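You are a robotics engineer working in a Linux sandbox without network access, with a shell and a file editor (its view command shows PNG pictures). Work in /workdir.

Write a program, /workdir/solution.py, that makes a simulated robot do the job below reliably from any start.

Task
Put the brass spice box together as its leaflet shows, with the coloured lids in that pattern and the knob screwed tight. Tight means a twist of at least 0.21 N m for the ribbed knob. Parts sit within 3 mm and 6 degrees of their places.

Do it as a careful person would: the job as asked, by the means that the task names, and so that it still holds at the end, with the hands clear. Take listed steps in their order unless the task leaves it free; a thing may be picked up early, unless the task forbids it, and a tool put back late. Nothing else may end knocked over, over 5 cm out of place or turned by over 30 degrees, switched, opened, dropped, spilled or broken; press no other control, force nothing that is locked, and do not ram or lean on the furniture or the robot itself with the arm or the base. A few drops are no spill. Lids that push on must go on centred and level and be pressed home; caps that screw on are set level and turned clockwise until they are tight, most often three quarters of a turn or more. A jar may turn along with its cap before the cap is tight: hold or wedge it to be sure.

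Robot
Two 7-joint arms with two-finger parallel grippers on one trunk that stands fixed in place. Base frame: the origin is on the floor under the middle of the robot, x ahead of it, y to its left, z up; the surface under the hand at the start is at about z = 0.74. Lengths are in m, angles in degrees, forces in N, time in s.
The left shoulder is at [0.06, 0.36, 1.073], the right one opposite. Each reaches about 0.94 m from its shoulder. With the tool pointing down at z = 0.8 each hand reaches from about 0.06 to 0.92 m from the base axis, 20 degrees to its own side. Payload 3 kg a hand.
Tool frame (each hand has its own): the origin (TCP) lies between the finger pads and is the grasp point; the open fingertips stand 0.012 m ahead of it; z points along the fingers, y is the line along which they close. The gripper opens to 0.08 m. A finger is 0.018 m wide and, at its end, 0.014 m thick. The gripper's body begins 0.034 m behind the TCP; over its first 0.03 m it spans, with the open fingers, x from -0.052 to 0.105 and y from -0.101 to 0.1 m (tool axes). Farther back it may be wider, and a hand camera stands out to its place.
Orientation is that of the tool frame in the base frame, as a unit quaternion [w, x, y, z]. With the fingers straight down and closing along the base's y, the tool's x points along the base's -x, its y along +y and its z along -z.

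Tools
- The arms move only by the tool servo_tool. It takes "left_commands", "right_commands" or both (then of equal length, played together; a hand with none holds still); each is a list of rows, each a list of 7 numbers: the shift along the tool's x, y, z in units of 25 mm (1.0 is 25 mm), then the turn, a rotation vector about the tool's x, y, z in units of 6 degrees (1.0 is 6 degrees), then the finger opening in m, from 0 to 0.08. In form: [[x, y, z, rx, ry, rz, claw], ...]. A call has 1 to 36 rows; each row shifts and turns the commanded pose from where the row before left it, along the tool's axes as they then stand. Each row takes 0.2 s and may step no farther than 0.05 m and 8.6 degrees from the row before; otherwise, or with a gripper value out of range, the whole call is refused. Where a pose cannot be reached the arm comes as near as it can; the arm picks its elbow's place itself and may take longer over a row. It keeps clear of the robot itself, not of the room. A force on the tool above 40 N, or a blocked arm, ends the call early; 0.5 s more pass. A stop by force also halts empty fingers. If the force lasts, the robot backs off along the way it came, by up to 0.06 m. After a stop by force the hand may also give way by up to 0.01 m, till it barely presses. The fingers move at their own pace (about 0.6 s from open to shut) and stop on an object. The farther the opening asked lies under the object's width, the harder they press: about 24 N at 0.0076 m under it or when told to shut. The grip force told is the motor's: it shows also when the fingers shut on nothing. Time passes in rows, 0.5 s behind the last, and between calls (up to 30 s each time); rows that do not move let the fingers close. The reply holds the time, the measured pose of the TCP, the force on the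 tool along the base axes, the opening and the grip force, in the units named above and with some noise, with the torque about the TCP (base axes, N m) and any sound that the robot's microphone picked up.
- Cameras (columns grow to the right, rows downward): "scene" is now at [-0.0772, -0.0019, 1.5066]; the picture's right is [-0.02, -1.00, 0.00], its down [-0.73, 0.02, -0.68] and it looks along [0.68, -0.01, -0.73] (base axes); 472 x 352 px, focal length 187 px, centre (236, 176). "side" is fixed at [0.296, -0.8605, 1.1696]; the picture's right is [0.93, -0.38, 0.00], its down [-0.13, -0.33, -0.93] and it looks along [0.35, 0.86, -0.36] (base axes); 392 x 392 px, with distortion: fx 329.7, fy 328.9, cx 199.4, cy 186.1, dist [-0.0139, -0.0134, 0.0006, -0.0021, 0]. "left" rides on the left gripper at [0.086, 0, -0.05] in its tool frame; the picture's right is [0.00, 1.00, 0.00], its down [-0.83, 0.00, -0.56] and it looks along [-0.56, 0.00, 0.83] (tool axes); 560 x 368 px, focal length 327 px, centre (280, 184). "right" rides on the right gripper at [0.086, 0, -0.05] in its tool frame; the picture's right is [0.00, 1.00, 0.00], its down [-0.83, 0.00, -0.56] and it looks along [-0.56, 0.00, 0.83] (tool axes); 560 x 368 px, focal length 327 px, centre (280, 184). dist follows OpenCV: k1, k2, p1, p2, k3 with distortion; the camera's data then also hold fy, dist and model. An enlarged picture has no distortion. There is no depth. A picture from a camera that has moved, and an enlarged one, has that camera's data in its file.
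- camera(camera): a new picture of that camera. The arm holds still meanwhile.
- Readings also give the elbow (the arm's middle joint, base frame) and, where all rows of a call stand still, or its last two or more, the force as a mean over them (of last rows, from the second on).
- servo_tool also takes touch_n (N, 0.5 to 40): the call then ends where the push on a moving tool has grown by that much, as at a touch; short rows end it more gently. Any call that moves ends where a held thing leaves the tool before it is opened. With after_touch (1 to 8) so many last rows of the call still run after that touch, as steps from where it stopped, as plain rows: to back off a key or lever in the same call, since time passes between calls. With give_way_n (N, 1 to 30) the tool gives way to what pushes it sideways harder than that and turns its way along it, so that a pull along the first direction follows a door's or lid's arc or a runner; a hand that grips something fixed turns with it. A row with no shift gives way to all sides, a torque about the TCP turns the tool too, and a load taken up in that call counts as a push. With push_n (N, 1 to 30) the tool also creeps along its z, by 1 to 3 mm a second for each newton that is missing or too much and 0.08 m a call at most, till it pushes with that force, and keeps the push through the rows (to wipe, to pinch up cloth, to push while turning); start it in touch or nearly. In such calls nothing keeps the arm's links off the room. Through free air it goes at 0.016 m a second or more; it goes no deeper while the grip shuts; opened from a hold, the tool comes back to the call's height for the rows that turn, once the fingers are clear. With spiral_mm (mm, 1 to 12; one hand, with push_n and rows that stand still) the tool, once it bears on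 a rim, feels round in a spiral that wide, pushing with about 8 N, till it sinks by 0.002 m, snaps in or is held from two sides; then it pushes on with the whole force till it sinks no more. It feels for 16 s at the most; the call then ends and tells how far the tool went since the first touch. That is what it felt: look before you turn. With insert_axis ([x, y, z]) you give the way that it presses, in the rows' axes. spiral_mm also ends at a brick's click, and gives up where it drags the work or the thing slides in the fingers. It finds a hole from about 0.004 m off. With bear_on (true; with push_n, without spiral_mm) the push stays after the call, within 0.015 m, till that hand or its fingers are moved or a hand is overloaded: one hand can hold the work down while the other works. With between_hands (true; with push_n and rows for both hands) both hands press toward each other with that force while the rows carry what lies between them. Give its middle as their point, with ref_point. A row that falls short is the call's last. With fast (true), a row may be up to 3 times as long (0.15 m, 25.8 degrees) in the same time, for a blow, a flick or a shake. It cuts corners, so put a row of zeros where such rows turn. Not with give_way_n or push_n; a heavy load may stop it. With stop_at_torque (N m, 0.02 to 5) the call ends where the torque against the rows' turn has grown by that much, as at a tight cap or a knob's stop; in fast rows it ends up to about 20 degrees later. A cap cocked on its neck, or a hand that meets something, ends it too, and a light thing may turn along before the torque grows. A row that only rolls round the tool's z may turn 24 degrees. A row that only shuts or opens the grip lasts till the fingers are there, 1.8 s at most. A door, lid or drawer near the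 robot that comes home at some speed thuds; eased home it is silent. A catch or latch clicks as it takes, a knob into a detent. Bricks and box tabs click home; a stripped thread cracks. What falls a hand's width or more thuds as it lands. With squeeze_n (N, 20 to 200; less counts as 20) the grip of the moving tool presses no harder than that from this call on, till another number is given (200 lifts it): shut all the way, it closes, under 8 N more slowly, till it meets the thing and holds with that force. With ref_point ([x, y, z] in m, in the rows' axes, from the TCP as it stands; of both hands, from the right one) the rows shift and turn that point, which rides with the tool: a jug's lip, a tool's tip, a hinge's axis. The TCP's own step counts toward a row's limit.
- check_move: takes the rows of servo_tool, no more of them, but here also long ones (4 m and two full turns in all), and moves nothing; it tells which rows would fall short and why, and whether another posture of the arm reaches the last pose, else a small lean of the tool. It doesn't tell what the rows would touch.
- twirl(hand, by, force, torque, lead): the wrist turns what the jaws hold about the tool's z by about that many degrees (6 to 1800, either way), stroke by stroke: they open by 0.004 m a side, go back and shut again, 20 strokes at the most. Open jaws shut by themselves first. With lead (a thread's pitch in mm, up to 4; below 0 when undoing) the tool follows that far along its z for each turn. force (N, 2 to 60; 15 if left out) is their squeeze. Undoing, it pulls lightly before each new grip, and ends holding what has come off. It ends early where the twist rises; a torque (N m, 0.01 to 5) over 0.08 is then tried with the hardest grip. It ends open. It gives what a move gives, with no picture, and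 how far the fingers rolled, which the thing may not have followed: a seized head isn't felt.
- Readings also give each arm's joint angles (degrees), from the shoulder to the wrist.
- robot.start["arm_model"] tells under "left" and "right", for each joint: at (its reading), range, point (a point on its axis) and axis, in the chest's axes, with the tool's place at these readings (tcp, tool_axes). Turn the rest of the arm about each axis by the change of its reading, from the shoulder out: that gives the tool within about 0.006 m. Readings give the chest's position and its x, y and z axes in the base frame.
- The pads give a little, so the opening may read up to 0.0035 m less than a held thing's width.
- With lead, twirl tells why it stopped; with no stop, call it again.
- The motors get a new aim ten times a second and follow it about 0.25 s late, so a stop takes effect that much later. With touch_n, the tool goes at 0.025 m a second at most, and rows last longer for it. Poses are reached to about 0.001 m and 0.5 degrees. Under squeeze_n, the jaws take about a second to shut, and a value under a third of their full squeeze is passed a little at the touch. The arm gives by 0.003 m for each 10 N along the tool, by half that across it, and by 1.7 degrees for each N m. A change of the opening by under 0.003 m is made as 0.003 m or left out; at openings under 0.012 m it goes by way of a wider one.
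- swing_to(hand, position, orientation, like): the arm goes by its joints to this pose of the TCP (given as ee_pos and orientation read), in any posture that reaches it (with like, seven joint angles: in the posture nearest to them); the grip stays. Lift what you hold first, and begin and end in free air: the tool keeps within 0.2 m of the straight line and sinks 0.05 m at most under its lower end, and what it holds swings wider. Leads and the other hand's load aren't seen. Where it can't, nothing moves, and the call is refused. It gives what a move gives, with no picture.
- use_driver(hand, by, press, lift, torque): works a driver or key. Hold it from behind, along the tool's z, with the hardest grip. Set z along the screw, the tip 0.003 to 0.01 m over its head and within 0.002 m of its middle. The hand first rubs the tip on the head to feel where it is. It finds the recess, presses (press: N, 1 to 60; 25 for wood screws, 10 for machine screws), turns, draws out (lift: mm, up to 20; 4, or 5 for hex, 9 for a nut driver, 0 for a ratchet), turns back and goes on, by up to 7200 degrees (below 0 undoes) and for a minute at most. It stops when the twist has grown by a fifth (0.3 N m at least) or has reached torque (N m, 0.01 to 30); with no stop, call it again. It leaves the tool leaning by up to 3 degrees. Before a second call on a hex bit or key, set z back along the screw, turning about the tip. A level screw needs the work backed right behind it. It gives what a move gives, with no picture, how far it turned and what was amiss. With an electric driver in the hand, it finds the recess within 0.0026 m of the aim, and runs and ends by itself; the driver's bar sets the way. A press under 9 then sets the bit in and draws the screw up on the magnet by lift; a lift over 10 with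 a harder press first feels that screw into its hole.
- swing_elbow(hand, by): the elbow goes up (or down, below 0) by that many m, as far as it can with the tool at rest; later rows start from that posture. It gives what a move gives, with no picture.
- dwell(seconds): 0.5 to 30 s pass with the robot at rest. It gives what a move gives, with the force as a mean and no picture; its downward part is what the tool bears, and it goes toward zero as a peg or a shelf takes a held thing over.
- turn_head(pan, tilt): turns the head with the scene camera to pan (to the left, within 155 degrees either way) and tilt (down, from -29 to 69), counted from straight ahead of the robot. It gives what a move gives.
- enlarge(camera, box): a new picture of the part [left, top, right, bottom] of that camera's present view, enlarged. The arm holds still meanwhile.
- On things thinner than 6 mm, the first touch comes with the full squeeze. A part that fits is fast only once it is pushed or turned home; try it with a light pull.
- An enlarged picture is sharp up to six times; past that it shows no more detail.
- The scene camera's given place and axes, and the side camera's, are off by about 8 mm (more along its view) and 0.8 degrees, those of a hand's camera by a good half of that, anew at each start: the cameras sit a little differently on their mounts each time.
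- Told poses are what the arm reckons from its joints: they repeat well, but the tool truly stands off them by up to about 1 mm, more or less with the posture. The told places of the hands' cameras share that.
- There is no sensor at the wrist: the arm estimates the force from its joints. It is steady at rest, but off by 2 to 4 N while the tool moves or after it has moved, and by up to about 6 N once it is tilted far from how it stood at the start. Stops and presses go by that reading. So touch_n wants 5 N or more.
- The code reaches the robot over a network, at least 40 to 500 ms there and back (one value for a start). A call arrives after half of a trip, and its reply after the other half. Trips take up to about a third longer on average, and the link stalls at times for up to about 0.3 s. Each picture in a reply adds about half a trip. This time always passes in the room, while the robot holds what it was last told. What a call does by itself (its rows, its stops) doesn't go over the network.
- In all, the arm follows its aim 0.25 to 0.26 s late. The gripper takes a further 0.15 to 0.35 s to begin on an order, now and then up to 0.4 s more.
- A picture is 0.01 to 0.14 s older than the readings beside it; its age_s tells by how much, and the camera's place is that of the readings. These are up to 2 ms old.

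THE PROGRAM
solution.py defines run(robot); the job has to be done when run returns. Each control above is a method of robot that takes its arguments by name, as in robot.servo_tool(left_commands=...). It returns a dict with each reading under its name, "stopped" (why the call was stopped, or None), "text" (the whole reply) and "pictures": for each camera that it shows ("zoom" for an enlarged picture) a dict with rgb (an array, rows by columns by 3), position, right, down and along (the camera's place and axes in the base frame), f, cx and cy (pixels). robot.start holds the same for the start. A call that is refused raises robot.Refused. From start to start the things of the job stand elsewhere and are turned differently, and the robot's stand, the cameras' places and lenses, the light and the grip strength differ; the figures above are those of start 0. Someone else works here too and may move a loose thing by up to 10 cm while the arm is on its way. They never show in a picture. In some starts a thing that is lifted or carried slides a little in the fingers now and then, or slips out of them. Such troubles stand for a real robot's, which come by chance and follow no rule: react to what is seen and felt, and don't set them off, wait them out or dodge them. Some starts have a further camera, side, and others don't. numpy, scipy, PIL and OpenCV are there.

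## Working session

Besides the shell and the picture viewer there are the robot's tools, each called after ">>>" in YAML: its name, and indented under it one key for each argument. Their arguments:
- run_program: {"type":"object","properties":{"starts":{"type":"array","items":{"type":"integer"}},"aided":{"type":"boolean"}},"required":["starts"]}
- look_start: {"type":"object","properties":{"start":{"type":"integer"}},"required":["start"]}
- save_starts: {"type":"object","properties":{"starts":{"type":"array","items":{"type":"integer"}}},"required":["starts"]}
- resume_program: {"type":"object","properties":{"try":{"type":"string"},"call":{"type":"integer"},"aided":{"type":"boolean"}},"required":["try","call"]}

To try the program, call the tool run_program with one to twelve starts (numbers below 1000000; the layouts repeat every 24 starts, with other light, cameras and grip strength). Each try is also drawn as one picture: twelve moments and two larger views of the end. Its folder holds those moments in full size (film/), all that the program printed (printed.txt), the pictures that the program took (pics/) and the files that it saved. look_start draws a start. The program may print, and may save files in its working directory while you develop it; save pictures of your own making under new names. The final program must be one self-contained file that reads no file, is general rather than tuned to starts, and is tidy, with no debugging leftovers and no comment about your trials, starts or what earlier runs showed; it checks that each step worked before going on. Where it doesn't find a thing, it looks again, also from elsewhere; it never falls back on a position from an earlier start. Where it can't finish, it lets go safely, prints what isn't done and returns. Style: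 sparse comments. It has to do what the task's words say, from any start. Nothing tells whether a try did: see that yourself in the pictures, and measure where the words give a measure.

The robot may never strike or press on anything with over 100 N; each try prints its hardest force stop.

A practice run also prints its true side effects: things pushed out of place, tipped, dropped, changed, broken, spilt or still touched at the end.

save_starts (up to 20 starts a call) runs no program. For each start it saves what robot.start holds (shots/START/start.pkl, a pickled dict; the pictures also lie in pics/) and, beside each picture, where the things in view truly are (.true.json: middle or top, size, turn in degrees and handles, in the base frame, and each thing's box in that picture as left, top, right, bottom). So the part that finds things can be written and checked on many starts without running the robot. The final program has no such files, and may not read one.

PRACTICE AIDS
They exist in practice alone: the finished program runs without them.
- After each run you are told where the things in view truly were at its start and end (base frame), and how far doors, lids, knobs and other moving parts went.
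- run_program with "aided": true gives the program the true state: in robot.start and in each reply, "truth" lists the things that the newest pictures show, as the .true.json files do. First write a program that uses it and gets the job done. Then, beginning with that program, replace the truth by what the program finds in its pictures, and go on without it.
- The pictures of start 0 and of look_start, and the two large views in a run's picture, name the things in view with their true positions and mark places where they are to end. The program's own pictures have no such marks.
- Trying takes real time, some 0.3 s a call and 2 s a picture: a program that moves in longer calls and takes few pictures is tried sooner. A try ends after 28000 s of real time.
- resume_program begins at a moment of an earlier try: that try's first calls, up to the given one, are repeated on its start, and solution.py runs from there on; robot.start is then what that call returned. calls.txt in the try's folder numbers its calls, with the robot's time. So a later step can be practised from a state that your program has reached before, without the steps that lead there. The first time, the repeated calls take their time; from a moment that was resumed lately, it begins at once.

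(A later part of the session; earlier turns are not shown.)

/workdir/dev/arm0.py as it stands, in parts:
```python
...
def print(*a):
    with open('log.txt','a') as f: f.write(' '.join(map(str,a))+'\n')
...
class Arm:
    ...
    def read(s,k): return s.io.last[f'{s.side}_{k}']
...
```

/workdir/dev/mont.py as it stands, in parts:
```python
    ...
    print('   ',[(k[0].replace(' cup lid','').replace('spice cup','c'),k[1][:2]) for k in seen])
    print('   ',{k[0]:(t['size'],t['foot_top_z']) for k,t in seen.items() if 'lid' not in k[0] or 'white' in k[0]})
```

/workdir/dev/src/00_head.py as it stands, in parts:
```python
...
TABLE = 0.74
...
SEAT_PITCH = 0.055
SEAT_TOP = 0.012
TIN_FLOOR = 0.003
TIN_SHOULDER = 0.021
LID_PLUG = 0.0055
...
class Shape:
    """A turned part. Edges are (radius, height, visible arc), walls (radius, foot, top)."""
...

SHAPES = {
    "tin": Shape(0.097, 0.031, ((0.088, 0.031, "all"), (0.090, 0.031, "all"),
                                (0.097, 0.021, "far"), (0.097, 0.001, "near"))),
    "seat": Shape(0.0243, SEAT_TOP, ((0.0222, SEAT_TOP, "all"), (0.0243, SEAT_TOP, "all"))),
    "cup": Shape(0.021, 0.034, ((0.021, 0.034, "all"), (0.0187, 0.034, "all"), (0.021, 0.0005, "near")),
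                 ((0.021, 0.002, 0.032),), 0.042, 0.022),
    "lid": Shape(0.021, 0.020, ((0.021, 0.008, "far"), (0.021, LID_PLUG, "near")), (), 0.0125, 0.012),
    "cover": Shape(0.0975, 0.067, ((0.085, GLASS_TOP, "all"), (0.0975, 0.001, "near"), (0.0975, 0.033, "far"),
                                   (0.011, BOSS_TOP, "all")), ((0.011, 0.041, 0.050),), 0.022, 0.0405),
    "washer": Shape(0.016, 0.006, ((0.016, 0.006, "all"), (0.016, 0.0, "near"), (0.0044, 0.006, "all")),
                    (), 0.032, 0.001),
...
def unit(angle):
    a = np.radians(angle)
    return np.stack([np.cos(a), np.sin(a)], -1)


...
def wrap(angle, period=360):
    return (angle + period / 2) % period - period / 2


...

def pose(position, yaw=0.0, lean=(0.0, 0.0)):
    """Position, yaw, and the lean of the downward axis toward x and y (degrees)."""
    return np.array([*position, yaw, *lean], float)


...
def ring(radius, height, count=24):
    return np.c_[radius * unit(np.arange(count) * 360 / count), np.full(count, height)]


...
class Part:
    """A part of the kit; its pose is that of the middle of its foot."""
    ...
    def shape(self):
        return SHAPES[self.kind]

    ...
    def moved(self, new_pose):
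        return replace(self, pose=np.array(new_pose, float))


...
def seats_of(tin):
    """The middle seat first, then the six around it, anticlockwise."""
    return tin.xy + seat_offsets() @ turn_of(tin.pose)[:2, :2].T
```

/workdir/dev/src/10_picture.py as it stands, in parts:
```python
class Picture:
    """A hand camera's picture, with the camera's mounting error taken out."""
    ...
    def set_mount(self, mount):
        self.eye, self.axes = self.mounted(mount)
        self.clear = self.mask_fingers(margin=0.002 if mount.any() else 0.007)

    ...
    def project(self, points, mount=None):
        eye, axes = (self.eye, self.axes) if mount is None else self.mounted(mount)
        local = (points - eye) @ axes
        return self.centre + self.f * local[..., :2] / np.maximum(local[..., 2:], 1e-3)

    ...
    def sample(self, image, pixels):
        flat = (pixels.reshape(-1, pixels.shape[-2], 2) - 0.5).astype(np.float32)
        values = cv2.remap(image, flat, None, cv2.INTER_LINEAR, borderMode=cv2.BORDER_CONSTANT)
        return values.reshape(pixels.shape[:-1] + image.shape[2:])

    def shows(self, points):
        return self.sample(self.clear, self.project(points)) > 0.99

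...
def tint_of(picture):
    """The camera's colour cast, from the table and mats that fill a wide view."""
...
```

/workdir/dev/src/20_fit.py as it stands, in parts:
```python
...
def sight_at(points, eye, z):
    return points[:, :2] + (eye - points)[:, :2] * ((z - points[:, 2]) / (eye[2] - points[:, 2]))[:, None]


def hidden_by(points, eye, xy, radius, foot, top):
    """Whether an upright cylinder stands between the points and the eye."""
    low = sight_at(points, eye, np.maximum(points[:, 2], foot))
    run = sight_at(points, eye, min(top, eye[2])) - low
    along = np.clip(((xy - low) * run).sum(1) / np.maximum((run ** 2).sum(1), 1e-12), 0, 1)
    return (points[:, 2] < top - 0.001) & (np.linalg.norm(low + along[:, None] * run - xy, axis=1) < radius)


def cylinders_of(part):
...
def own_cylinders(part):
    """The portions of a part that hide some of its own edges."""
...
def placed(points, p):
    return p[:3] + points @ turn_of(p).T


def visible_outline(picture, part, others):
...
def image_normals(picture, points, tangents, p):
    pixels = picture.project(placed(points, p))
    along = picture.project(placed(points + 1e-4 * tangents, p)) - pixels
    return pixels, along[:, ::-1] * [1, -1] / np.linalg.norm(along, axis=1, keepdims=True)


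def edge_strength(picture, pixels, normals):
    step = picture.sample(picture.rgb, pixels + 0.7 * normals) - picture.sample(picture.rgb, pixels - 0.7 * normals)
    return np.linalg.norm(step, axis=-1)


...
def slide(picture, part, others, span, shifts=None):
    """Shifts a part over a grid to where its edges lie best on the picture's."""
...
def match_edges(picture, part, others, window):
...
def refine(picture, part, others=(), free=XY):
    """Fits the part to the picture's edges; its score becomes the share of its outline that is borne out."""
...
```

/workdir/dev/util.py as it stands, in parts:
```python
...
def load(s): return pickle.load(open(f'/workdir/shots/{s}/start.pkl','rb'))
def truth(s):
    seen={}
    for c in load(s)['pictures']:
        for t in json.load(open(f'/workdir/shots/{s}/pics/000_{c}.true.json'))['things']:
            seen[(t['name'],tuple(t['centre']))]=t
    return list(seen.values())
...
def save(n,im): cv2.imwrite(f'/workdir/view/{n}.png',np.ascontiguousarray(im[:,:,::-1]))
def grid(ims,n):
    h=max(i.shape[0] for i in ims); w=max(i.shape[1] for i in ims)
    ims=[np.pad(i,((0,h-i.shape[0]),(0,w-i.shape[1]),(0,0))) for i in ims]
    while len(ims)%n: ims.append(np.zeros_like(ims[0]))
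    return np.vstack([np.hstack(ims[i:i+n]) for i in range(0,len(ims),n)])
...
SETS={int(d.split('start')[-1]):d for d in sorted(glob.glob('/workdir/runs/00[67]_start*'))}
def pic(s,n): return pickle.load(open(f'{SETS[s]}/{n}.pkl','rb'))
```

```bash
cd /workdir/runs && grep -c 'held thing' 015_start0/log.txt; grep -v '^move' 015_start0/log.txt | tail -41 | cut -c1-220
```

```text
0
0 [0.4846, -0.0014, 0.8521, -67.4119, 0.0317, -0.1589] [-0.4, -2.2, 0.9] -0.17 0.04 [] [33.3, 21.5, 6.7, 125.9, -4.3, 32.6, -24.2] 413.3 ([0.485, 0.0, 0.795], -90.0)
1 [0.485, -0.0005, 0.8513, -67.5709, 0.0, 0.0] [-0.3, -1.7, 1.3] -0.08 -0.06 [] [72.4, 25.3, -31.3, 125.0, 22.7, 35.2, -42.8] 420.8 ([0.486, 0.0, 0.795], -90.0)
2 [0.4852, -0.0009, 0.8515, -67.9841, 0.0309, -0.1591] [0.0, 0.3, 3.0] -0.26 -0.04 [] [71.6, 25.1, -30.4, 125.1, 22.2, 34.8, -42.4] 428.1 ([0.486, 0.0, 0.795], -90.0)
3 [0.4854, -0.001, 0.8508, -67.825, 0.0951, -0.0639] [0.2, -0.5, 1.7] -0.07 -0.08 [] [72.6, 25.5, -31.4, 125.0, 23.0, 34.9, -43.2] 435.5 ([0.486, 0.0, 0.795], -90.0)
4 [0.4851, -0.0015, 0.8502, -67.825, 0.2213, -0.2869] [0.2, -4.3, 3.1] -0.16 -0.2 [] [72.6, 25.6, -31.4, 125.1, 23.4, 34.8, -43.5] 443.0 ([0.486, 0.0, 0.795], -90.0)
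5 [0.4851, -0.0013, 0.8493, -67.9841, 0.221, -0.2872] [1.6, -1.9, 0.1] 0.03 -0.03 [] [72.2, 25.4, -31.0, 125.2, 23.1, 34.5, -43.1] 450.1 ([0.485, 0.0, 0.795], -90.0)
6 [0.485, -0.0011, 0.8489, -67.825, 0.1262, -0.2229] [1.9, -2.6, 3.1] -0.24 -0.21 [] [72.5, 25.7, -31.3, 125.0, 23.5, 34.6, -43.5] 457.6 ([0.485, 0.0, 0.795], -90.0)
7 [0.4851, -0.0009, 0.8477, -67.9841, 0.0, 0.0] [-0.5, -0.9, 0.1] -0.05 -0.01 [] [72.6, 25.9, -31.4, 124.9, 23.5, 34.8, -43.3] 465.3 ([0.485, 0.0, 0.795], -90.0)
8 [0.4851, -0.0006, 0.8479, -67.825, 0.1574, -0.3819] [-0.4, -1.2, 3.6] 0.12 0.19 [] [72.9, 25.8, -31.6, 125.2, 24.0, 34.4, -43.9] 472.8 ([0.485, 0.0, 0.795], -90.0)
9 [0.4852, -0.0013, 0.847, -67.5709, 0.0315, -0.159] [1.4, -1.1, 0.0] 0.05 0.02 [] [72.7, 26.1, -31.5, 124.8, 23.7, 34.8, -43.6] 480.4 ([0.485, 0.0, 0.795], -90.0)
10 [0.4851, -0.0011, 0.8463, -67.825, 0.0623, -0.318] [1.8, -1.8, 0.8] 0.02 0.06 [] [71.5, 25.8, -30.3, 125.0, 23.2, 34.3, -43.5] 487.7 ([0.485, 0.0, 0.795], -90.0)
0 0 yaw 94.30 94.30 tz -0.15 -0.13 -0.17 d -0.02 Fx -0.7 -0.7 op 0.0285 z 0.8467 [] -90.0
0 1 yaw 76.35 76.35 tz 0.13 0.02 0.05 d 0.11 Fx -0.7 -0.8 op 0.0285 z 0.8459 [] -90.0
0 2 yaw 58.41 58.57 tz -0.18 -0.21 -0.09 d 0.03 Fx -0.9 -0.7 op 0.0285 z 0.8462 [] -90.0
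0 3 yaw 40.39 40.24 tz -0.04 -0.05 -0.04 d 0.01 Fx -0.9 -1.0 op 0.0285 z 0.8463 [] -90.0
0 4 yaw 22.26 22.26 tz -0.2 -0.2 -0.16 d 0.00 Fx -1.0 -1.0 op 0.0285 z 0.8463 [] -90.0
0 5 yaw 4.47 4.59 tz -0.24 -0.21 -0.2 d -0.03 Fx -1.1 -1.0 op 0.0285 z 0.8464 [] -90.0
0 6 yaw -13.67 -13.67 tz -0.12 -0.11 -0.1 d -0.01 Fx -1.3 -1.2 op 0.0285 z 0.8465 [] -90.0
0 7 yaw -31.58 -31.58 tz -0.12 -0.15 -0.11 d 0.03 Fx -1.3 -1.3 op 0.0285 z 0.8469 [] -90.0
0 8 yaw -49.69 -49.54 tz 0.12 0.13 0.02 d -0.01 Fx -0.9 -0.9 op 0.0285 z 0.8455 [] -90.0
0 9 yaw -67.83 -67.83 tz -0.03 0.01 -0.04 d -0.04 Fx -1.0 -1.0 op 0.0285 z 0.8457 [] -90.0
1 0 yaw 94.30 94.30 tz -0.06 -0.03 -0.04 d -0.03 Fx -2.2 -2.2 op 0.0285 z 0.8465 [] -90.0
1 1 yaw 76.35 76.35 tz -0.05 -0.07 -0.08 d 0.02 Fx -2.3 -2.3 op 0.0285 z 0.8466 [] -90.0
1 2 yaw 58.57 58.51 tz -0.13 -0.15 -0.14 d 0.02 Fx -2.3 -2.4 op 0.0285 z 0.8467 [] -90.0
1 3 yaw 40.60 40.60 tz -0.11 -0.09 -0.15 d -0.02 Fx -2.3 -2.4 op 0.0285 z 0.8459 [] -90.0
1 4 yaw 22.26 22.37 tz -0.16 -0.13 -0.18 d -0.03 Fx -2.4 -2.5 op 0.0285 z 0.846 [] -90.0
1 5 yaw 4.36 4.36 tz 0.07 0.04 -0.11 d 0.03 Fx -2.5 -2.5 op 0.0285 z 0.8461 [] -90.0
1 6 yaw -13.10 -13.67 tz 0.4 0.09 0.1 d 0.31 Fx -2.2 -1.9 op 0.0285 z 0.8462 [] -91.0
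1 7 yaw -31.21 -31.58 tz 0.08 -0.15 -0.14 d 0.23 Fx -1.6 -1.6 op 0.0293 z 0.8461 [] -94.0
1 8 yaw -49.18 -49.80 tz 0.22 0.01 0.01 d 0.21 Fx -2.2 -2.2 op 0.0285 z 0.8461 [] -94.0
1 9 yaw -67.51 -67.57 tz -0.01 -0.1 -0.06 d 0.09 Fx -2.1 -2.2 op 0.0293 z 0.8463 [] -95.0
2 0 yaw 94.78 94.62 tz 0.08 -0.03 -0.07 d 0.11 Fx -1.7 -1.7 op 0.0285 z 0.8457 [] -97.0
2 1 yaw 76.93 76.35 tz 0.12 -0.01 -0.02 d 0.13 Fx -2.2 -2.1 op 0.0293 z 0.846 [] -102.0
2 2 yaw 58.98 58.31 tz 0.26 -0.06 -0.13 d 0.32 Fx -2.4 -2.3 op 0.0285 z 0.846 [] -104.0
2 3 yaw 40.96 40.39 tz 0.22 -0.19 -0.14 d 0.41 Fx -1.9 -2.0 op 0.0289 z 0.8461 [] -116.0
2 4 yaw 22.60 22.60 tz -0.27 -0.25 -0.25 d -0.02 Fx -2.2 -1.6 op 0.0289 z 0.8462 [] -117.0
2 5 yaw 4.81 4.24 tz 0.08 -0.08 -0.1 d 0.16 Fx -2.0 -1.2 op 0.0293 z 0.8461 [] -120.0
2 6 yaw -13.55 -13.55 tz -0.2 -0.04 -0.09 d -0.16 Fx -1.2 -1.2 op 0.0285 z 0.846 [] -120.0
2 7 yaw -31.32 -31.58 tz 0.05 -0.18 -0.22 d 0.23 Fx -1.0 -1.1 op 0.0293 z 0.8461 [] -121.0
2 8 yaw -49.03 -49.80 tz 0.07 -0.09 -0.05 d 0.16 Fx -0.9 -0.8 op 0.0285 z 0.8462 [] -121.0
2 9 yaw -67.41 -67.57 tz 0.11 -0.04 -0.05 d 0.15 Fx -0.7 -0.8 op 0.0293 z 0.846 [] -121.0
```

```bash
cd /workdir/dev && sed -i 's/^SEAT_PITCH = .*/SEAT_PITCH = 0.056/; s/^TIN_FLOOR = .*/TIN_FLOOR = 0.004/' src/00_head.py && cat > src/40_calibrate.py <<'E'
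def calibrate(pictures, tins):
    """Solves for the camera's mounting error from one fit of the tin per picture, taken from several sides."""
    mount_units = np.array([0.001] * 3 + [np.radians(0.1)] * 3)
    turns = [wrap(tin.pose[3] - tins[0].pose[3], 60) for tin in tins]
    tins = [tin.moved([*tin.pose[:3], tins[0].pose[3] + turn, *tin.pose[4:]]) for tin, turn in zip(tins, turns)]
    guess = np.r_[np.zeros(6), np.mean([tin.xy for tin in tins], 0) * 1000, tins[0].pose[3]]

    def unpack(values):
        return values[:6] * mount_units, pose([*values[6:8] / 1000, TABLE], values[8])

    def misses(values):
        mount, p = unpack(values)
        return np.concatenate([m.weights * m.misses(p, mount) for m in matches] + [0.05 * values[:6]])

    for window, slack in ((2.0, 4.0), (3.0, 1.0), (2.0, 0.5), (1.5, 0.4)):
        matches = [m for m in (match_edges(picture, tin, (), window) for picture, tin in zip(pictures, tins)) if m]
        guess = least_squares(misses, guess, loss="cauchy", f_scale=slack, max_nfev=25).x
        mount, p = unpack(guess)
        tins = [tins[0].moved(p)] * len(pictures)
        for picture in pictures:
            picture.set_mount(mount)
    return mount, replace(tins[0], score=min(np.mean(m.weights * (np.abs(m.misses(p)) < 0.8)) for m in matches))


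E
cat > t_cal.py <<'E'
from util import *
exec(''.join(open(f).read() for f in sorted(glob.glob('src/[0-4]*.py'))))
def P(s,n,mount=np.zeros(6)):
    p=pic(s,n); side=n.split('_')[0]
    q=pic(s,side+'_s1'); t=tint_of(Picture(q,q['tool'],q['opening'],np.zeros(6),(0,0)))
    return Picture(p,p['tool'],p['opening'],mount,t)
def T(s): return pickle.load(open(SETS[s]+'/truth.pkl','rb'))
def draw(p,parts,k=2,others=()):
    im=cv2.resize(np.clip(p.rgb,0,255).astype(np.uint8),None,fx=k,fy=k,interpolation=cv2.INTER_CUBIC)
    for q in parts:
        pts,_=visible_outline(p,q,others)
        for u,v in p.project(placed(pts,q.pose))*k: cv2.circle(im,(int(u),int(v)),1,(0,255,255),-1)
    return im[::-1,::-1]
if __name__=='__main__':
  out={}
  for s in SETS:
    t=[t for t in T(s) if 'tin' in t['name']][0]
    ps=[P(s,f'right_c{k}') for k in range(4)]
    tins=[]
    for p in ps:
        q=Part('tin','brass',pose([*t['centre'][:2],TABLE],t['yaw']))
        q=max((slide(p,q.moved(q.pose+[0,0,dz,0,0,0]),(),0.012) for dz in (0,)),key=lambda q:0)
        for i in range(2): q=refine(p,q,(),(0,1,2,3,4,5))
        tins.append(q)
    m,tin=calibrate(ps,tins)
    out[s]=(m,tin.pose)
    print(s,np.round([q.score for q in tins],2),'mount',np.round(m[:3]*1000,1),np.round(np.degrees(m[3:]),2),'err',np.round((tin.xy-t['centre'][:2])*1000,1),round(wrap(tin.pose[3]-t['yaw'],60),1),round(tin.score,2))
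    if s==0: save('a',grid([draw(p,[tin],1.4) for p in ps],2))
  pickle.dump(out,open('cal.pkl','wb'))
E
time python t_cal.py
```

```text
0 [0.64 0.55 0.66 0.5 ] mount [0.  1.  1.5] [-0.01 -0.48  0.14] err [0.5 0.2] 0.3 0.49
10 [0.67 0.58 0.66 0.54] mount [-1.5  1.   0.6] [0.5  0.16 0.52] err [-0.1 -0.3] -0.0 0.53
11 [0.68 0.59 0.69 0.54] mount [-4.6  0.4 -0.3] [ 0.67 -0.17 -0.09] err [0.1 0. ] -0.4 0.53
14 [0.66 0.5  0.6  0.46] mount [-0.5 -1.4  2.1] [-0.16 -0.44  0.36] err [-0.5  1.7] -1.0 0.48
16 [0.7  0.49 0.6  0.54] mount [-2.   5.7  0.4] [ 0.39 -0.25  1.69] err [ 0.5 -1.3] -1.8 0.48
19 [0.73 0.58 0.72 0.54] mount [-3.6  2.6  0.6] [0.09 0.08 0.27] err [-0.6 -0.4] 0.3 0.52
20 [0.68 0.56 0.69 0.5 ] mount [3.3 3.1 0.1] [ 0.51 -0.1   0.49] err [-0. -0.] -0.1 0.53
21 [0.69 0.48 0.63 0.47] mount [-1.5  0.1 -6.4] [ 1.03  0.26 -0.19] err [-0.3  0.4] 0.3 0.49
4 [0.65 0.58 0.7  0.52] mount [-4.4  2.3  2.8] [ 0.4   0.11 -0.75] err [-0.1  0.4] 0.9 0.48
6 [0.49 0.32 0.48 0.37] mount [-2.9  3.   3.9] [ 0.84  0.48 -2.33] err [ 1.3 -0.2] 2.7 0.28
7 [0.6  0.53 0.58 0.5 ] mount [-1.   0.8  1.1] [ 0.45  0.22 -0.36] err [ 0.7 -0.5] -0.2 0.45
9 [0.53 0.45 0.5  0.5 ] mount [-6.3  2.2 10.6] [-0.41  0.61 -1.78] err [-1.1  1.8] 1.8 0.45
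real	0m9.045s
user	0m11.792s
sys	0m0.359s
```

View /workdir/view/a.png

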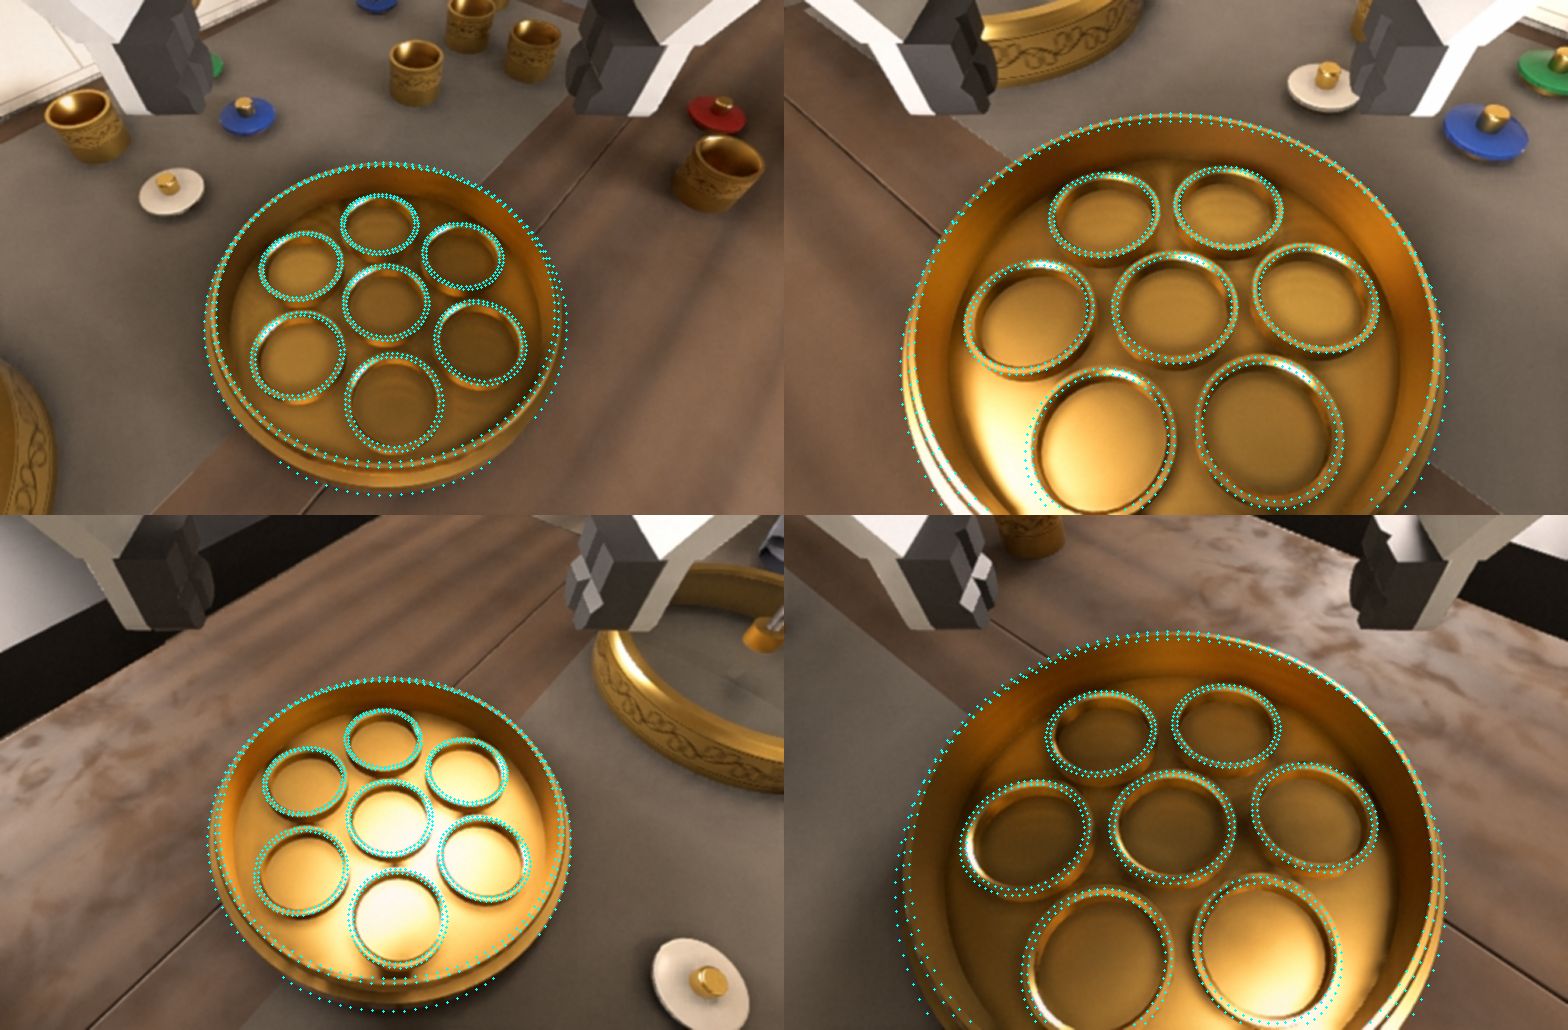

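```bash
cd /workdir/dev && cat > t_true.py <<'E'
# dev-only: mounts from cups at their true places
from t_cal import *
import os
def topart(t):
    k='tin' if 'tin' in t['name'] else 'cover' if 'cover' in t['name'] else 'lid' if 'lid' in t['name'] else 'cup'
    z=t['foot_top_z'][0]
    return Part(k,t['name'].split()[0] if k=='lid' else 'brass',pose([*t['centre'][:2],z],t['yaw']))
def shots(s):
    out=[]
    for f in sorted(glob.glob(SETS[s]+'/right_*.pkl')):
        out.append((f,pickle.load(open(f,'rb')),T(s)))
    for f in sorted(glob.glob(f'/workdir/runs/008_start{s}/*_[ace].pkl')):
        p=pickle.load(open(f,'rb'))
        if p['side']=='right': out.append((f,p,p['truth']))
    return out
def mk(p,m): return Picture(p,p['tool'],p['opening'],m,(0,0))
if __name__=='__main__':
  SHAPES['cup']=replace(SHAPES['cup'],edges=((0.021,0.034,'all'),))
  cal=pickle.load(open('cal.pkl','rb')); res={}
  U=np.array([0.001]*3+[np.radians(0.1)]*3)
  for s in SETS:
    m=cal[s][0]*(s not in (6,9,16)); S=[(mk(p,m),[topart(t) for t in tr]) for f,p,tr in shots(s)]
    items=[]
    for p,parts in S:
        for q in parts:
            if q.kind=='cup' and q.pose[2]<0.745 and p.shows(q.pose[:3]+ring(0.021,0.034)).mean()>0.9:
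                o=[o for o in parts if o is not q and o.kind in('cup','lid')]
                items.append([p,q,o,refine(p,slide(p,q,o,0.012),o)])
    x=m/U
    for it,(w,sl) in enumerate(((1.5,3),(2.5,1),(2,0.6),(1.5,0.5))):
        M=[(match_edges(p,f if it==0 else q,o,w),q) for p,q,o,f in items]; M=[(a,q) for a,q in M if a]
        x=least_squares(lambda x:np.concatenate([a.weights*a.misses(q.pose,x*U) for a,q in M]),x,loss='cauchy',f_scale=sl).x
        for p,_ in S: p.set_mount(x*U)
    e=np.array([(refine(p,q,o).xy-q.xy)*1000 for p,q,o,f in items])
    print(s,len(items),np.round(x[:3],1),np.round(x[3:]/10,2),'resid mm',np.median(np.abs(e),0).round(2),np.percentile(np.abs(e),90).round(2)); res[s]=x*U
  pickle.dump(res,open('truecal.pkl','wb'))
E
time python t_true.py
```

```text
0 92 [ 1.   0.3 -0.7] [-0.17 -0.72 -0.09] resid mm [0.2  0.21] 0.74
10 11 [-1.9  0.   0.4] [0.14 0.28 0.18] resid mm [0.11 0.18] 0.4
11 9 [-5.1  0.  -2.4] [ 0.49 -0.07 -0.24] resid mm [0.03 0.21] 0.34
14 10 [-0.6 -1.5  3.1] [-0.04 -0.53  0.48] resid mm [0.26 0.29] 0.48
16 13 [-3.8  3.7 -3.2] [ 0.04  0.32 -0.41] resid mm [0.35 0.5 ] 1.02
19 12 [-4.3  2.  -1.9] [-0.17  0.22  0.32] resid mm [0.12 0.14] 0.44
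20 9 [ 3.1  2.8 -1.3] [0.4  0.05 0.32] resid mm [0.15 0.2 ] 0.64
21 72 [-1.5 -0.8 -8.8] [ 0.67 -0.01  0.21] resid mm [0.24 0.26] 0.92
4 13 [-4.1  0.1  2.9] [-0.15 -0.06  0.04] resid mm [0.36 0.32] 0.62
6 10 [-1.  -1.2  9. ] [ 0.25 -0.32 -0.14] resid mm [0.34 0.15] 0.62
7 13 [-0.8  2.1  2.6] [0.76 0.   0.07] resid mm [0.24 0.33] 0.76
9 12 [-4.3  3.7 10.9] [-0.04 -0.14 -0.43] resid mm [0.14 0.19] 0.72
real	0m11.779s
user	0m12.815s
sys	0m0.551s
```

```bash
cd /workdir/dev && cat > t_prof.py <<'E'
from t_true import *
cal=pickle.load(open('truecal.pkl','rb'))
def heat(items,rs,zs,n=72):
    acc=np.zeros((3,len(zs),len(rs))); cnt=np.zeros((3,1,1))
    for p,q,o in items:
        a=np.arange(n)*360/n; d=unit(a)
        mid=placed(np.c_[d*rs.mean(),np.full(n,zs.mean())],q.pose)
        ok=p.shows(mid)
        for c in [c for x in o for c in cylinders_of(x)]: ok&=~hidden_by(mid,p.eye,*c)
        s=p.eye-mid; f=(s[:,:2]*d).sum(1)/np.linalg.norm(s,axis=1)
        for ch,sel in enumerate((f>0.35,np.abs(f)<0.15,f<-0.35)):
            k=np.where(sel&ok)[0]
            if len(k)==0: continue
            R,Z=np.meshgrid(rs,zs)
            pts=np.stack([R.ravel()[:,None]*d[k,0],R.ravel()[:,None]*d[k,1],Z.ravel()[:,None]+0*d[k,0]],-1)
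            _,nr=image_normals(p,np.c_[d[k]*rs.mean(),np.full(len(k),zs.mean())],np.c_[-d[k,1],d[k,0],0*k],q.pose)
            e=edge_strength(p,p.project(placed(pts,q.pose)),nr)
            acc[ch]+=(e/(e+40)).sum(1).reshape(R.shape); cnt[ch]+=len(k)
    a=acc/np.maximum(cnt,1); a/=a.max((1,2),keepdims=True)+1e-9
    k=int(min(5,640/len(zs)))
    im=cv2.resize((a.transpose(1,2,0)[::-1]**1.5*255).astype(np.uint8),None,fx=k,fy=k,interpolation=cv2.INTER_CUBIC); im=np.ascontiguousarray(im)
    st=rs[1]-rs[0]
    for r in np.arange(np.ceil(rs[0]*500),rs[-1]*500)/500:
        u=int(((r-rs[0])/st+0.5)*k); cv2.line(im,(u,0),(u,9999),(70,70,70),1); cv2.putText(im,'%d'%round(r*1000),(u+1,12),0,0.4,(255,255,255))
    for z in np.arange(np.ceil(zs[0]*500),zs[-1]*500)/500:
        v=int(((zs[-1]-z)/st+0.5)*k); cv2.line(im,(0,v),(9999,v),(70,70,70),1); cv2.putText(im,'%d'%round(z*1000),(0,v-1),0,0.4,(255,255,255))
    return im
def gather(kind,maxd,sets=(0,21,10,11,19,20)):
    out=[]
    for s in sets:
        for f,p,tr in shots(s):
            parts=[topart(t) for t in tr]; pp=None
            for q in parts:
                if q.kind==kind and q.pose[2]<0.7415 and np.linalg.norm(q.pose[:3]-p['position'])<maxd:
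                    pp=pp or mk(p,cal[s]); out.append((pp,q,[o for o in parts if o is not q and o.kind in('cup','lid')]))
    return out
if __name__=='__main__':
    st=0.00025
    tins=gather('tin',0.26)
    seats=[(p,q.moved(pose([*c,TABLE])),o) for p,q,o in tins[::2] for c in seats_of(q)[:3]]
    save('a',grid([heat(tins,np.arange(0.082,0.101,st),np.arange(-0.002,0.035,st)),heat(seats,np.arange(0.016,0.030,st),np.arange(0.0,0.016,st)),heat(gather('cup',0.2),np.arange(0.014,0.025,st),np.arange(-0.002,0.037,st),36),heat(gather('lid',0.2),np.arange(0.002,0.025,st),np.arange(-0.002,0.024,st),36)],4))
E
time python t_prof.py
```

```text
real	0m6.629s
user	0m5.803s
sys	0m1.180s
```

View /workdir/view/a.png

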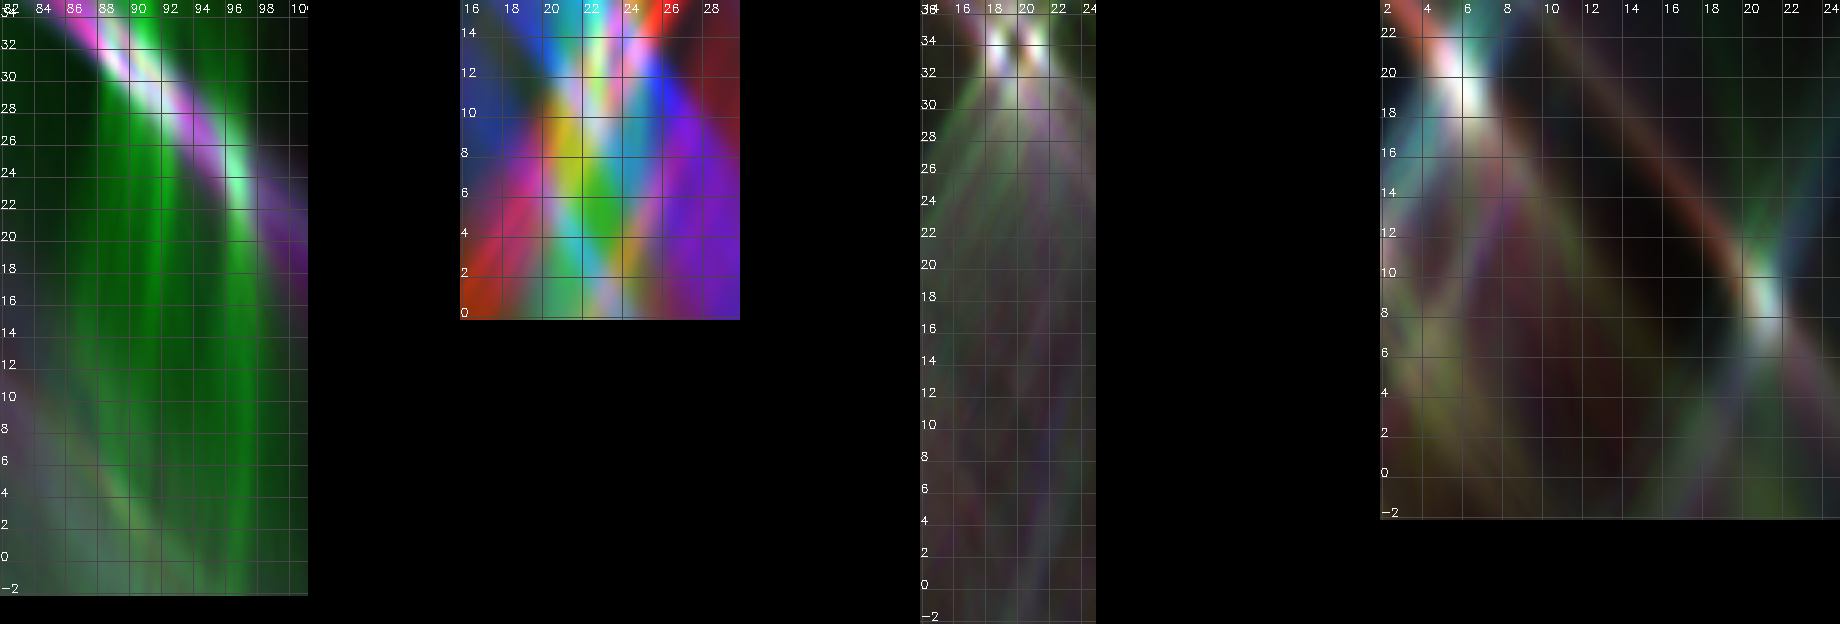

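```bash
cd /workdir/dev && cat > t_dims.py <<'E'
from t_prof import *
def fitedge(items,kind,r,z,arc,fixz=False,own=None):
    base=SHAPES[kind]; k2='probe'
    for w in (2.0,1.5,1.2):
        SHAPES[k2]=replace(base,edges=((r,z,arc),),walls=()); M=[]
        for p,q,o in items:
            qq=replace(q,kind=k2)
            oo=list(o)
            m=match_edges(p,qq,oo,w)
            if m is None: continue
            if kind=='seat':
                pass
            if own:
                keep=np.ones(len(m.points),bool)
                for c in own_cylinders(q): keep&=~hidden_by(placed(m.points,q.pose),p.eye,*c)
                m.weights=m.weights*keep
            M.append((m,q,m.points[:,:2]/r))
        def res(x):
            out=[]
            for m,q,d in M:
                m.points=np.c_[d*x[0]/1000,np.full(len(d),(z*1000 if fixz else x[1])/1000)]; out.append(m.weights*m.misses(q.pose))
            return np.concatenate(out)
        x=least_squares(res,[r*1000,z*1000],loss='cauchy',f_scale=0.5).x; r,z=x[0]/1000,(z if fixz else x[1]/1000)
    e=res(x); W=np.concatenate([m.weights for m,_,_ in M])
    print(kind,arc,'r %.2f z %.2f'%(r*1000,z*1000),'n',len(e),'w %.2f'%W.mean(),'inl %.2f'%(np.sum(W*(np.abs(e)<0.6*W))/W.sum()))
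if __name__=='__main__':
    sets=(0,21,10,11,19,20,14,4,7,6)
    tins=gather('tin',0.30,sets); tins=[t for t in tins if not any(gap(o.xy,t[1].xy)<0.09 for o in t[2])]
    print(len(tins))
    for e in ((0.089,0.031,'all'),(0.0905,0.031,'all'),(0.0925,0.0285,'all'),(0.0925,0.0285,'far'),(0.0965,0.0235,'far'),(0.0965,0.0235,'near'),(0.096,0.0,'near'),(0.0885,0.004,'far')): fitedge(tins,'tin',*e)
    seats=[(p,q.moved(pose([*c,TABLE])),o) for p,q,o in tins for c in seats_of(q) if np.linalg.norm(sight_at(np.array([[*c,0.75]]),p.eye,0.771)-q.xy)<0.063]
    for e in ((0.0228,0.0105,'all'),(0.0244,0.0105,'all'),(0.0244,0.0105,'far'),(0.0228,0.0105,'near'),(0.0214,0.009,'far'),(0.0214,0.004,'far'),(0.0244,0.004,'near')): fitedge(seats,'seat',*e)
    cups=gather('cup',0.25,sets)
    for e in ((0.0187,0.034,'all'),(0.021,0.034,'all'),(0.021,0.0,'near'),(0.0178,0.032,'far')): fitedge(cups,'cup',*e)
    lids=gather('lid',0.25,sets)
    for e in ((0.021,0.009,'far'),(0.021,0.009,'near'),(0.021,0.0065,'near'),(0.006,0.02,'all'),(0.006,0.02,'far'),(0.0062,0.0115,'near')): fitedge(lids,'lid',*e,own=e[0]>0.01)
E
time python t_dims.py
```

```text
48
tin all r 89.16 z 31.03 n 4665 w 0.72 inl 0.68
tin all r 90.86 z 30.93 n 4643 w 0.78 inl 0.65
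tin all r 92.52 z 28.37 n 4645 w 0.71 inl 0.60
tin far r 92.30 z 28.64 n 3793 w 0.76 inl 0.61
tin far r 96.15 z 24.23 n 3787 w 0.61 inl 0.59Traceback (most recent call last):
  File "/workdir/dev/t_dims.py", line 30, in <module>
    for e in ((0.089,0.031,'all'),(0.0905,0.031,'all'),(0.0925,0.0285,'all'),(0.0925,0.0285,'far'),(0.0965,0.0235,'far'),(0.0965,0.0235,'near'),(0.096,0.0,'near'),(0.0885,0.004,'far')): fitedge(tins,'tin',*e)
                                                                                                                                                                                          ~~~~~~~^^^^^^^^^^^^^^^
  File "/workdir/dev/t_dims.py", line 9, in fitedge
    m=match_edges(p,qq,oo,w)
  File "<string>", line 334, in match_edges
  File "<string>", line 284, in visible_outline
  File "<string>", line 172, in shows
  File "<string>", line 167, in sample
ValueError: cannot reshape array of size 0 into shape (0,2)

real	0m13.078s
user	0m5.887s
sys	0m1.402s
```

```bash
cd /workdir/dev && python - <<'E'
s=open('src/10_picture.py').read()
s=s.replace('''        flat = (pixels.reshape(-1, pixels.shape[-2], 2) - 0.5).astype(np.float32)
''','''        if not pixels.size:
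            return np.zeros(pixels.shape[:-1] + image.shape[2:])
        flat = (pixels.reshape(-1, pixels.shape[-2], 2) - 0.5).astype(np.float32)
''')
open('src/10_picture.py','w').write(s)
E
time python t_dims.py | tail -21
```

```text
tin far r 96.15 z 24.23 n 3787 w 0.61 inl 0.59
tin near r 96.90 z 22.62 n 658 w 0.67 inl 0.62
tin near r 96.41 z 0.92 n 683 w 0.49 inl 0.69
tin far r 89.06 z 4.27 n 3836 w 0.55 inl 0.69
seat all r 22.71 z 10.03 n 15618 w 0.65 inl 0.64
seat all r 24.09 z 11.38 n 16432 w 0.61 inl 0.62
seat far r 23.61 z 12.03 n 9227 w 0.59 inl 0.64
seat near r 22.35 z 9.27 n 6109 w 0.68 inl 0.63
seat far r 21.29 z 11.64 n 7976 w 0.61 inl 0.71
seat far r 21.87 z 3.68 n 8381 w 0.70 inl 0.68
seat near r 24.26 z 3.39 n 6573 w 0.68 inl 0.61
cup all r 18.63 z 34.07 n 2780 w 0.71 inl 0.72
cup all r 21.03 z 34.04 n 3219 w 0.73 inl 0.75
cup near r 20.91 z 0.87 n 1485 w 0.50 inl 0.78
cup far r 18.35 z 31.08 n 1313 w 0.23 inl 0.63
lid far r 21.25 z 8.71 n 1411 w 0.58 inl 0.68
lid near r 20.84 z 8.45 n 1127 w 0.64 inl 0.60
lid near r 20.37 z 5.76 n 1115 w 0.63 inl 0.67
lid all r 5.95 z 19.79 n 1213 w 0.66 inl 0.58
lid far r 6.29 z 19.20 n 605 w 0.63 inl 0.68
lid near r 6.09 z 10.60 n 156 w 0.70 inl 0.70
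real	0m49.322s
user	0m38.118s
sys	0m2.757s
```

```bash
cd /workdir/dev && python - <<'E'
import re
s=open('src/00_head.py').read()
a=s.index('SHAPES = {'); b=s.index('    "cover": Shape')
s=s[:a]+'''SHAPES = {
    "tin": Shape(0.097, 0.031, ((0.089, 0.031, "all"), (0.091, 0.031, "all"), (0.0925, 0.0285, "all"),
                                (0.0965, 0.0235, "all"), (0.0965, 0.001, "near"), (0.089, TIN_FLOOR, "far"))),
    "seat": Shape(0.0245, SEAT_TOP, ((0.023, SEAT_TOP, "all"), (0.0245, SEAT_TOP, "all"),
                                     (0.0216, TIN_FLOOR, "far"), (0.0245, TIN_FLOOR, "near"))),
    "cup": Shape(0.021, 0.034, ((0.021, 0.034, "all"), (0.0186, 0.034, "all"), (0.021, 0.0008, "near")),
                 ((0.021, 0.002, 0.032),), 0.042, 0.022),
    "lid": Shape(0.021, 0.020, ((0.0211, 0.0086, "all"), (0.0207, 0.006, "near"), (0.006, 0.0198, "all")),
                 ((0.0063, 0.012, 0.018),), 0.0125, 0.012),
'''+s[b:]
s=s.replace('SEAT_TOP = 0.012','SEAT_TOP = 0.011').replace('TIN_SHOULDER = 0.021','TIN_SHOULDER = 0.022')
open('src/00_head.py','w').write(s)
E
cat > /tmp/v.py <<'E'
from t_prof import *
ims=[]
for s,n in ((0,'cup0_c'),(0,'cup2_c'),(21,'cup1_c'),(21,'lid3_c')):
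    p=pickle.load(open(f'/workdir/runs/008_start{s}/{n}.pkl','rb')); parts=[topart(t) for t in p['truth']]; pp=mk(p,cal[s])
    tin=[q for q in parts if q.kind=='tin'][0]; o=[q for q in parts if q.kind in('cup','lid')]
    t2=refine(pp,tin,o,XY_YAW); print((t2.pose-tin.pose)*[1000,1000,1000,1,1,1],t2.score)
    ims.append(draw(pp,[t2],3,o)[350:950,350:1300])
save('a',grid(ims,2))
E
PYTHONPATH=. python /tmp/v.py
```

```text
Traceback (most recent call last):
  File "/tmp/v.py", line 1, in <module>
    from t_prof import *
  File "/workdir/dev/t_prof.py", line 1, in <module>
    from t_true import *
  File "/workdir/dev/t_true.py", line 2, in <module>
    from t_cal import *
  File "/workdir/dev/t_cal.py", line 1, in <module>
    from util import *
  File "/workdir/dev/util.py", line 1, in <module>
    import pickle, numpy as np, cv2, json
ModuleNotFoundError: No module named 'cv2'
```

View /workdir/view/a.png

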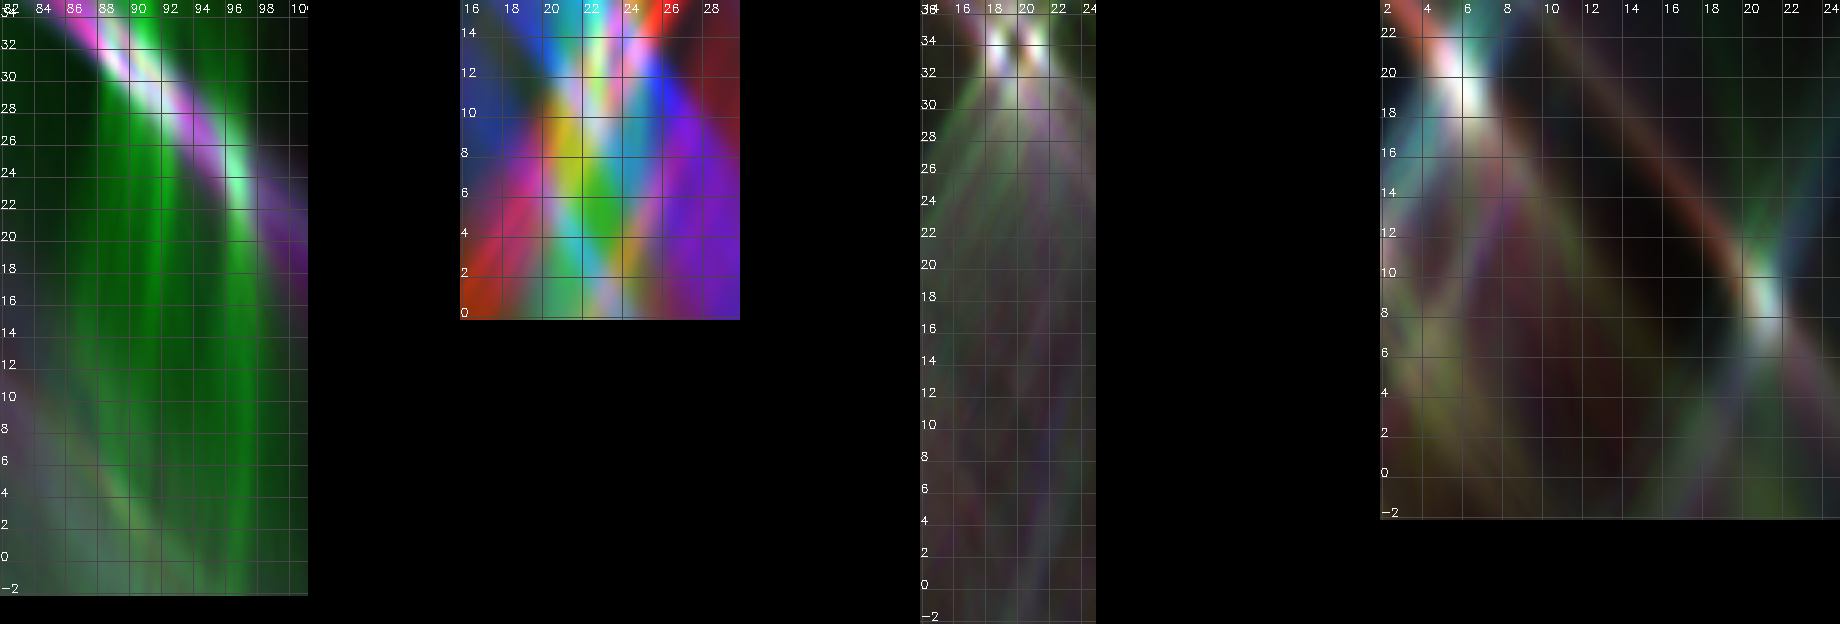

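```bash
cd /workdir/dev && cp /tmp/v.py v.py && python v.py
```

```text
[0.50127684 0.22113311 0.         0.01702801 0.         0.        ] 0.3952067792415619
[0.96685677 0.03551293 0.         0.73485244 0.         0.        ] 0.5224131345748901
[ 0.20165245 -0.54234425  0.         -0.52934767  0.          0.        ] 0.6228808760643005
[-0.18299228 -0.24108877  0.         -0.37368875  0.          0.        ] 0.5231871604919434
```

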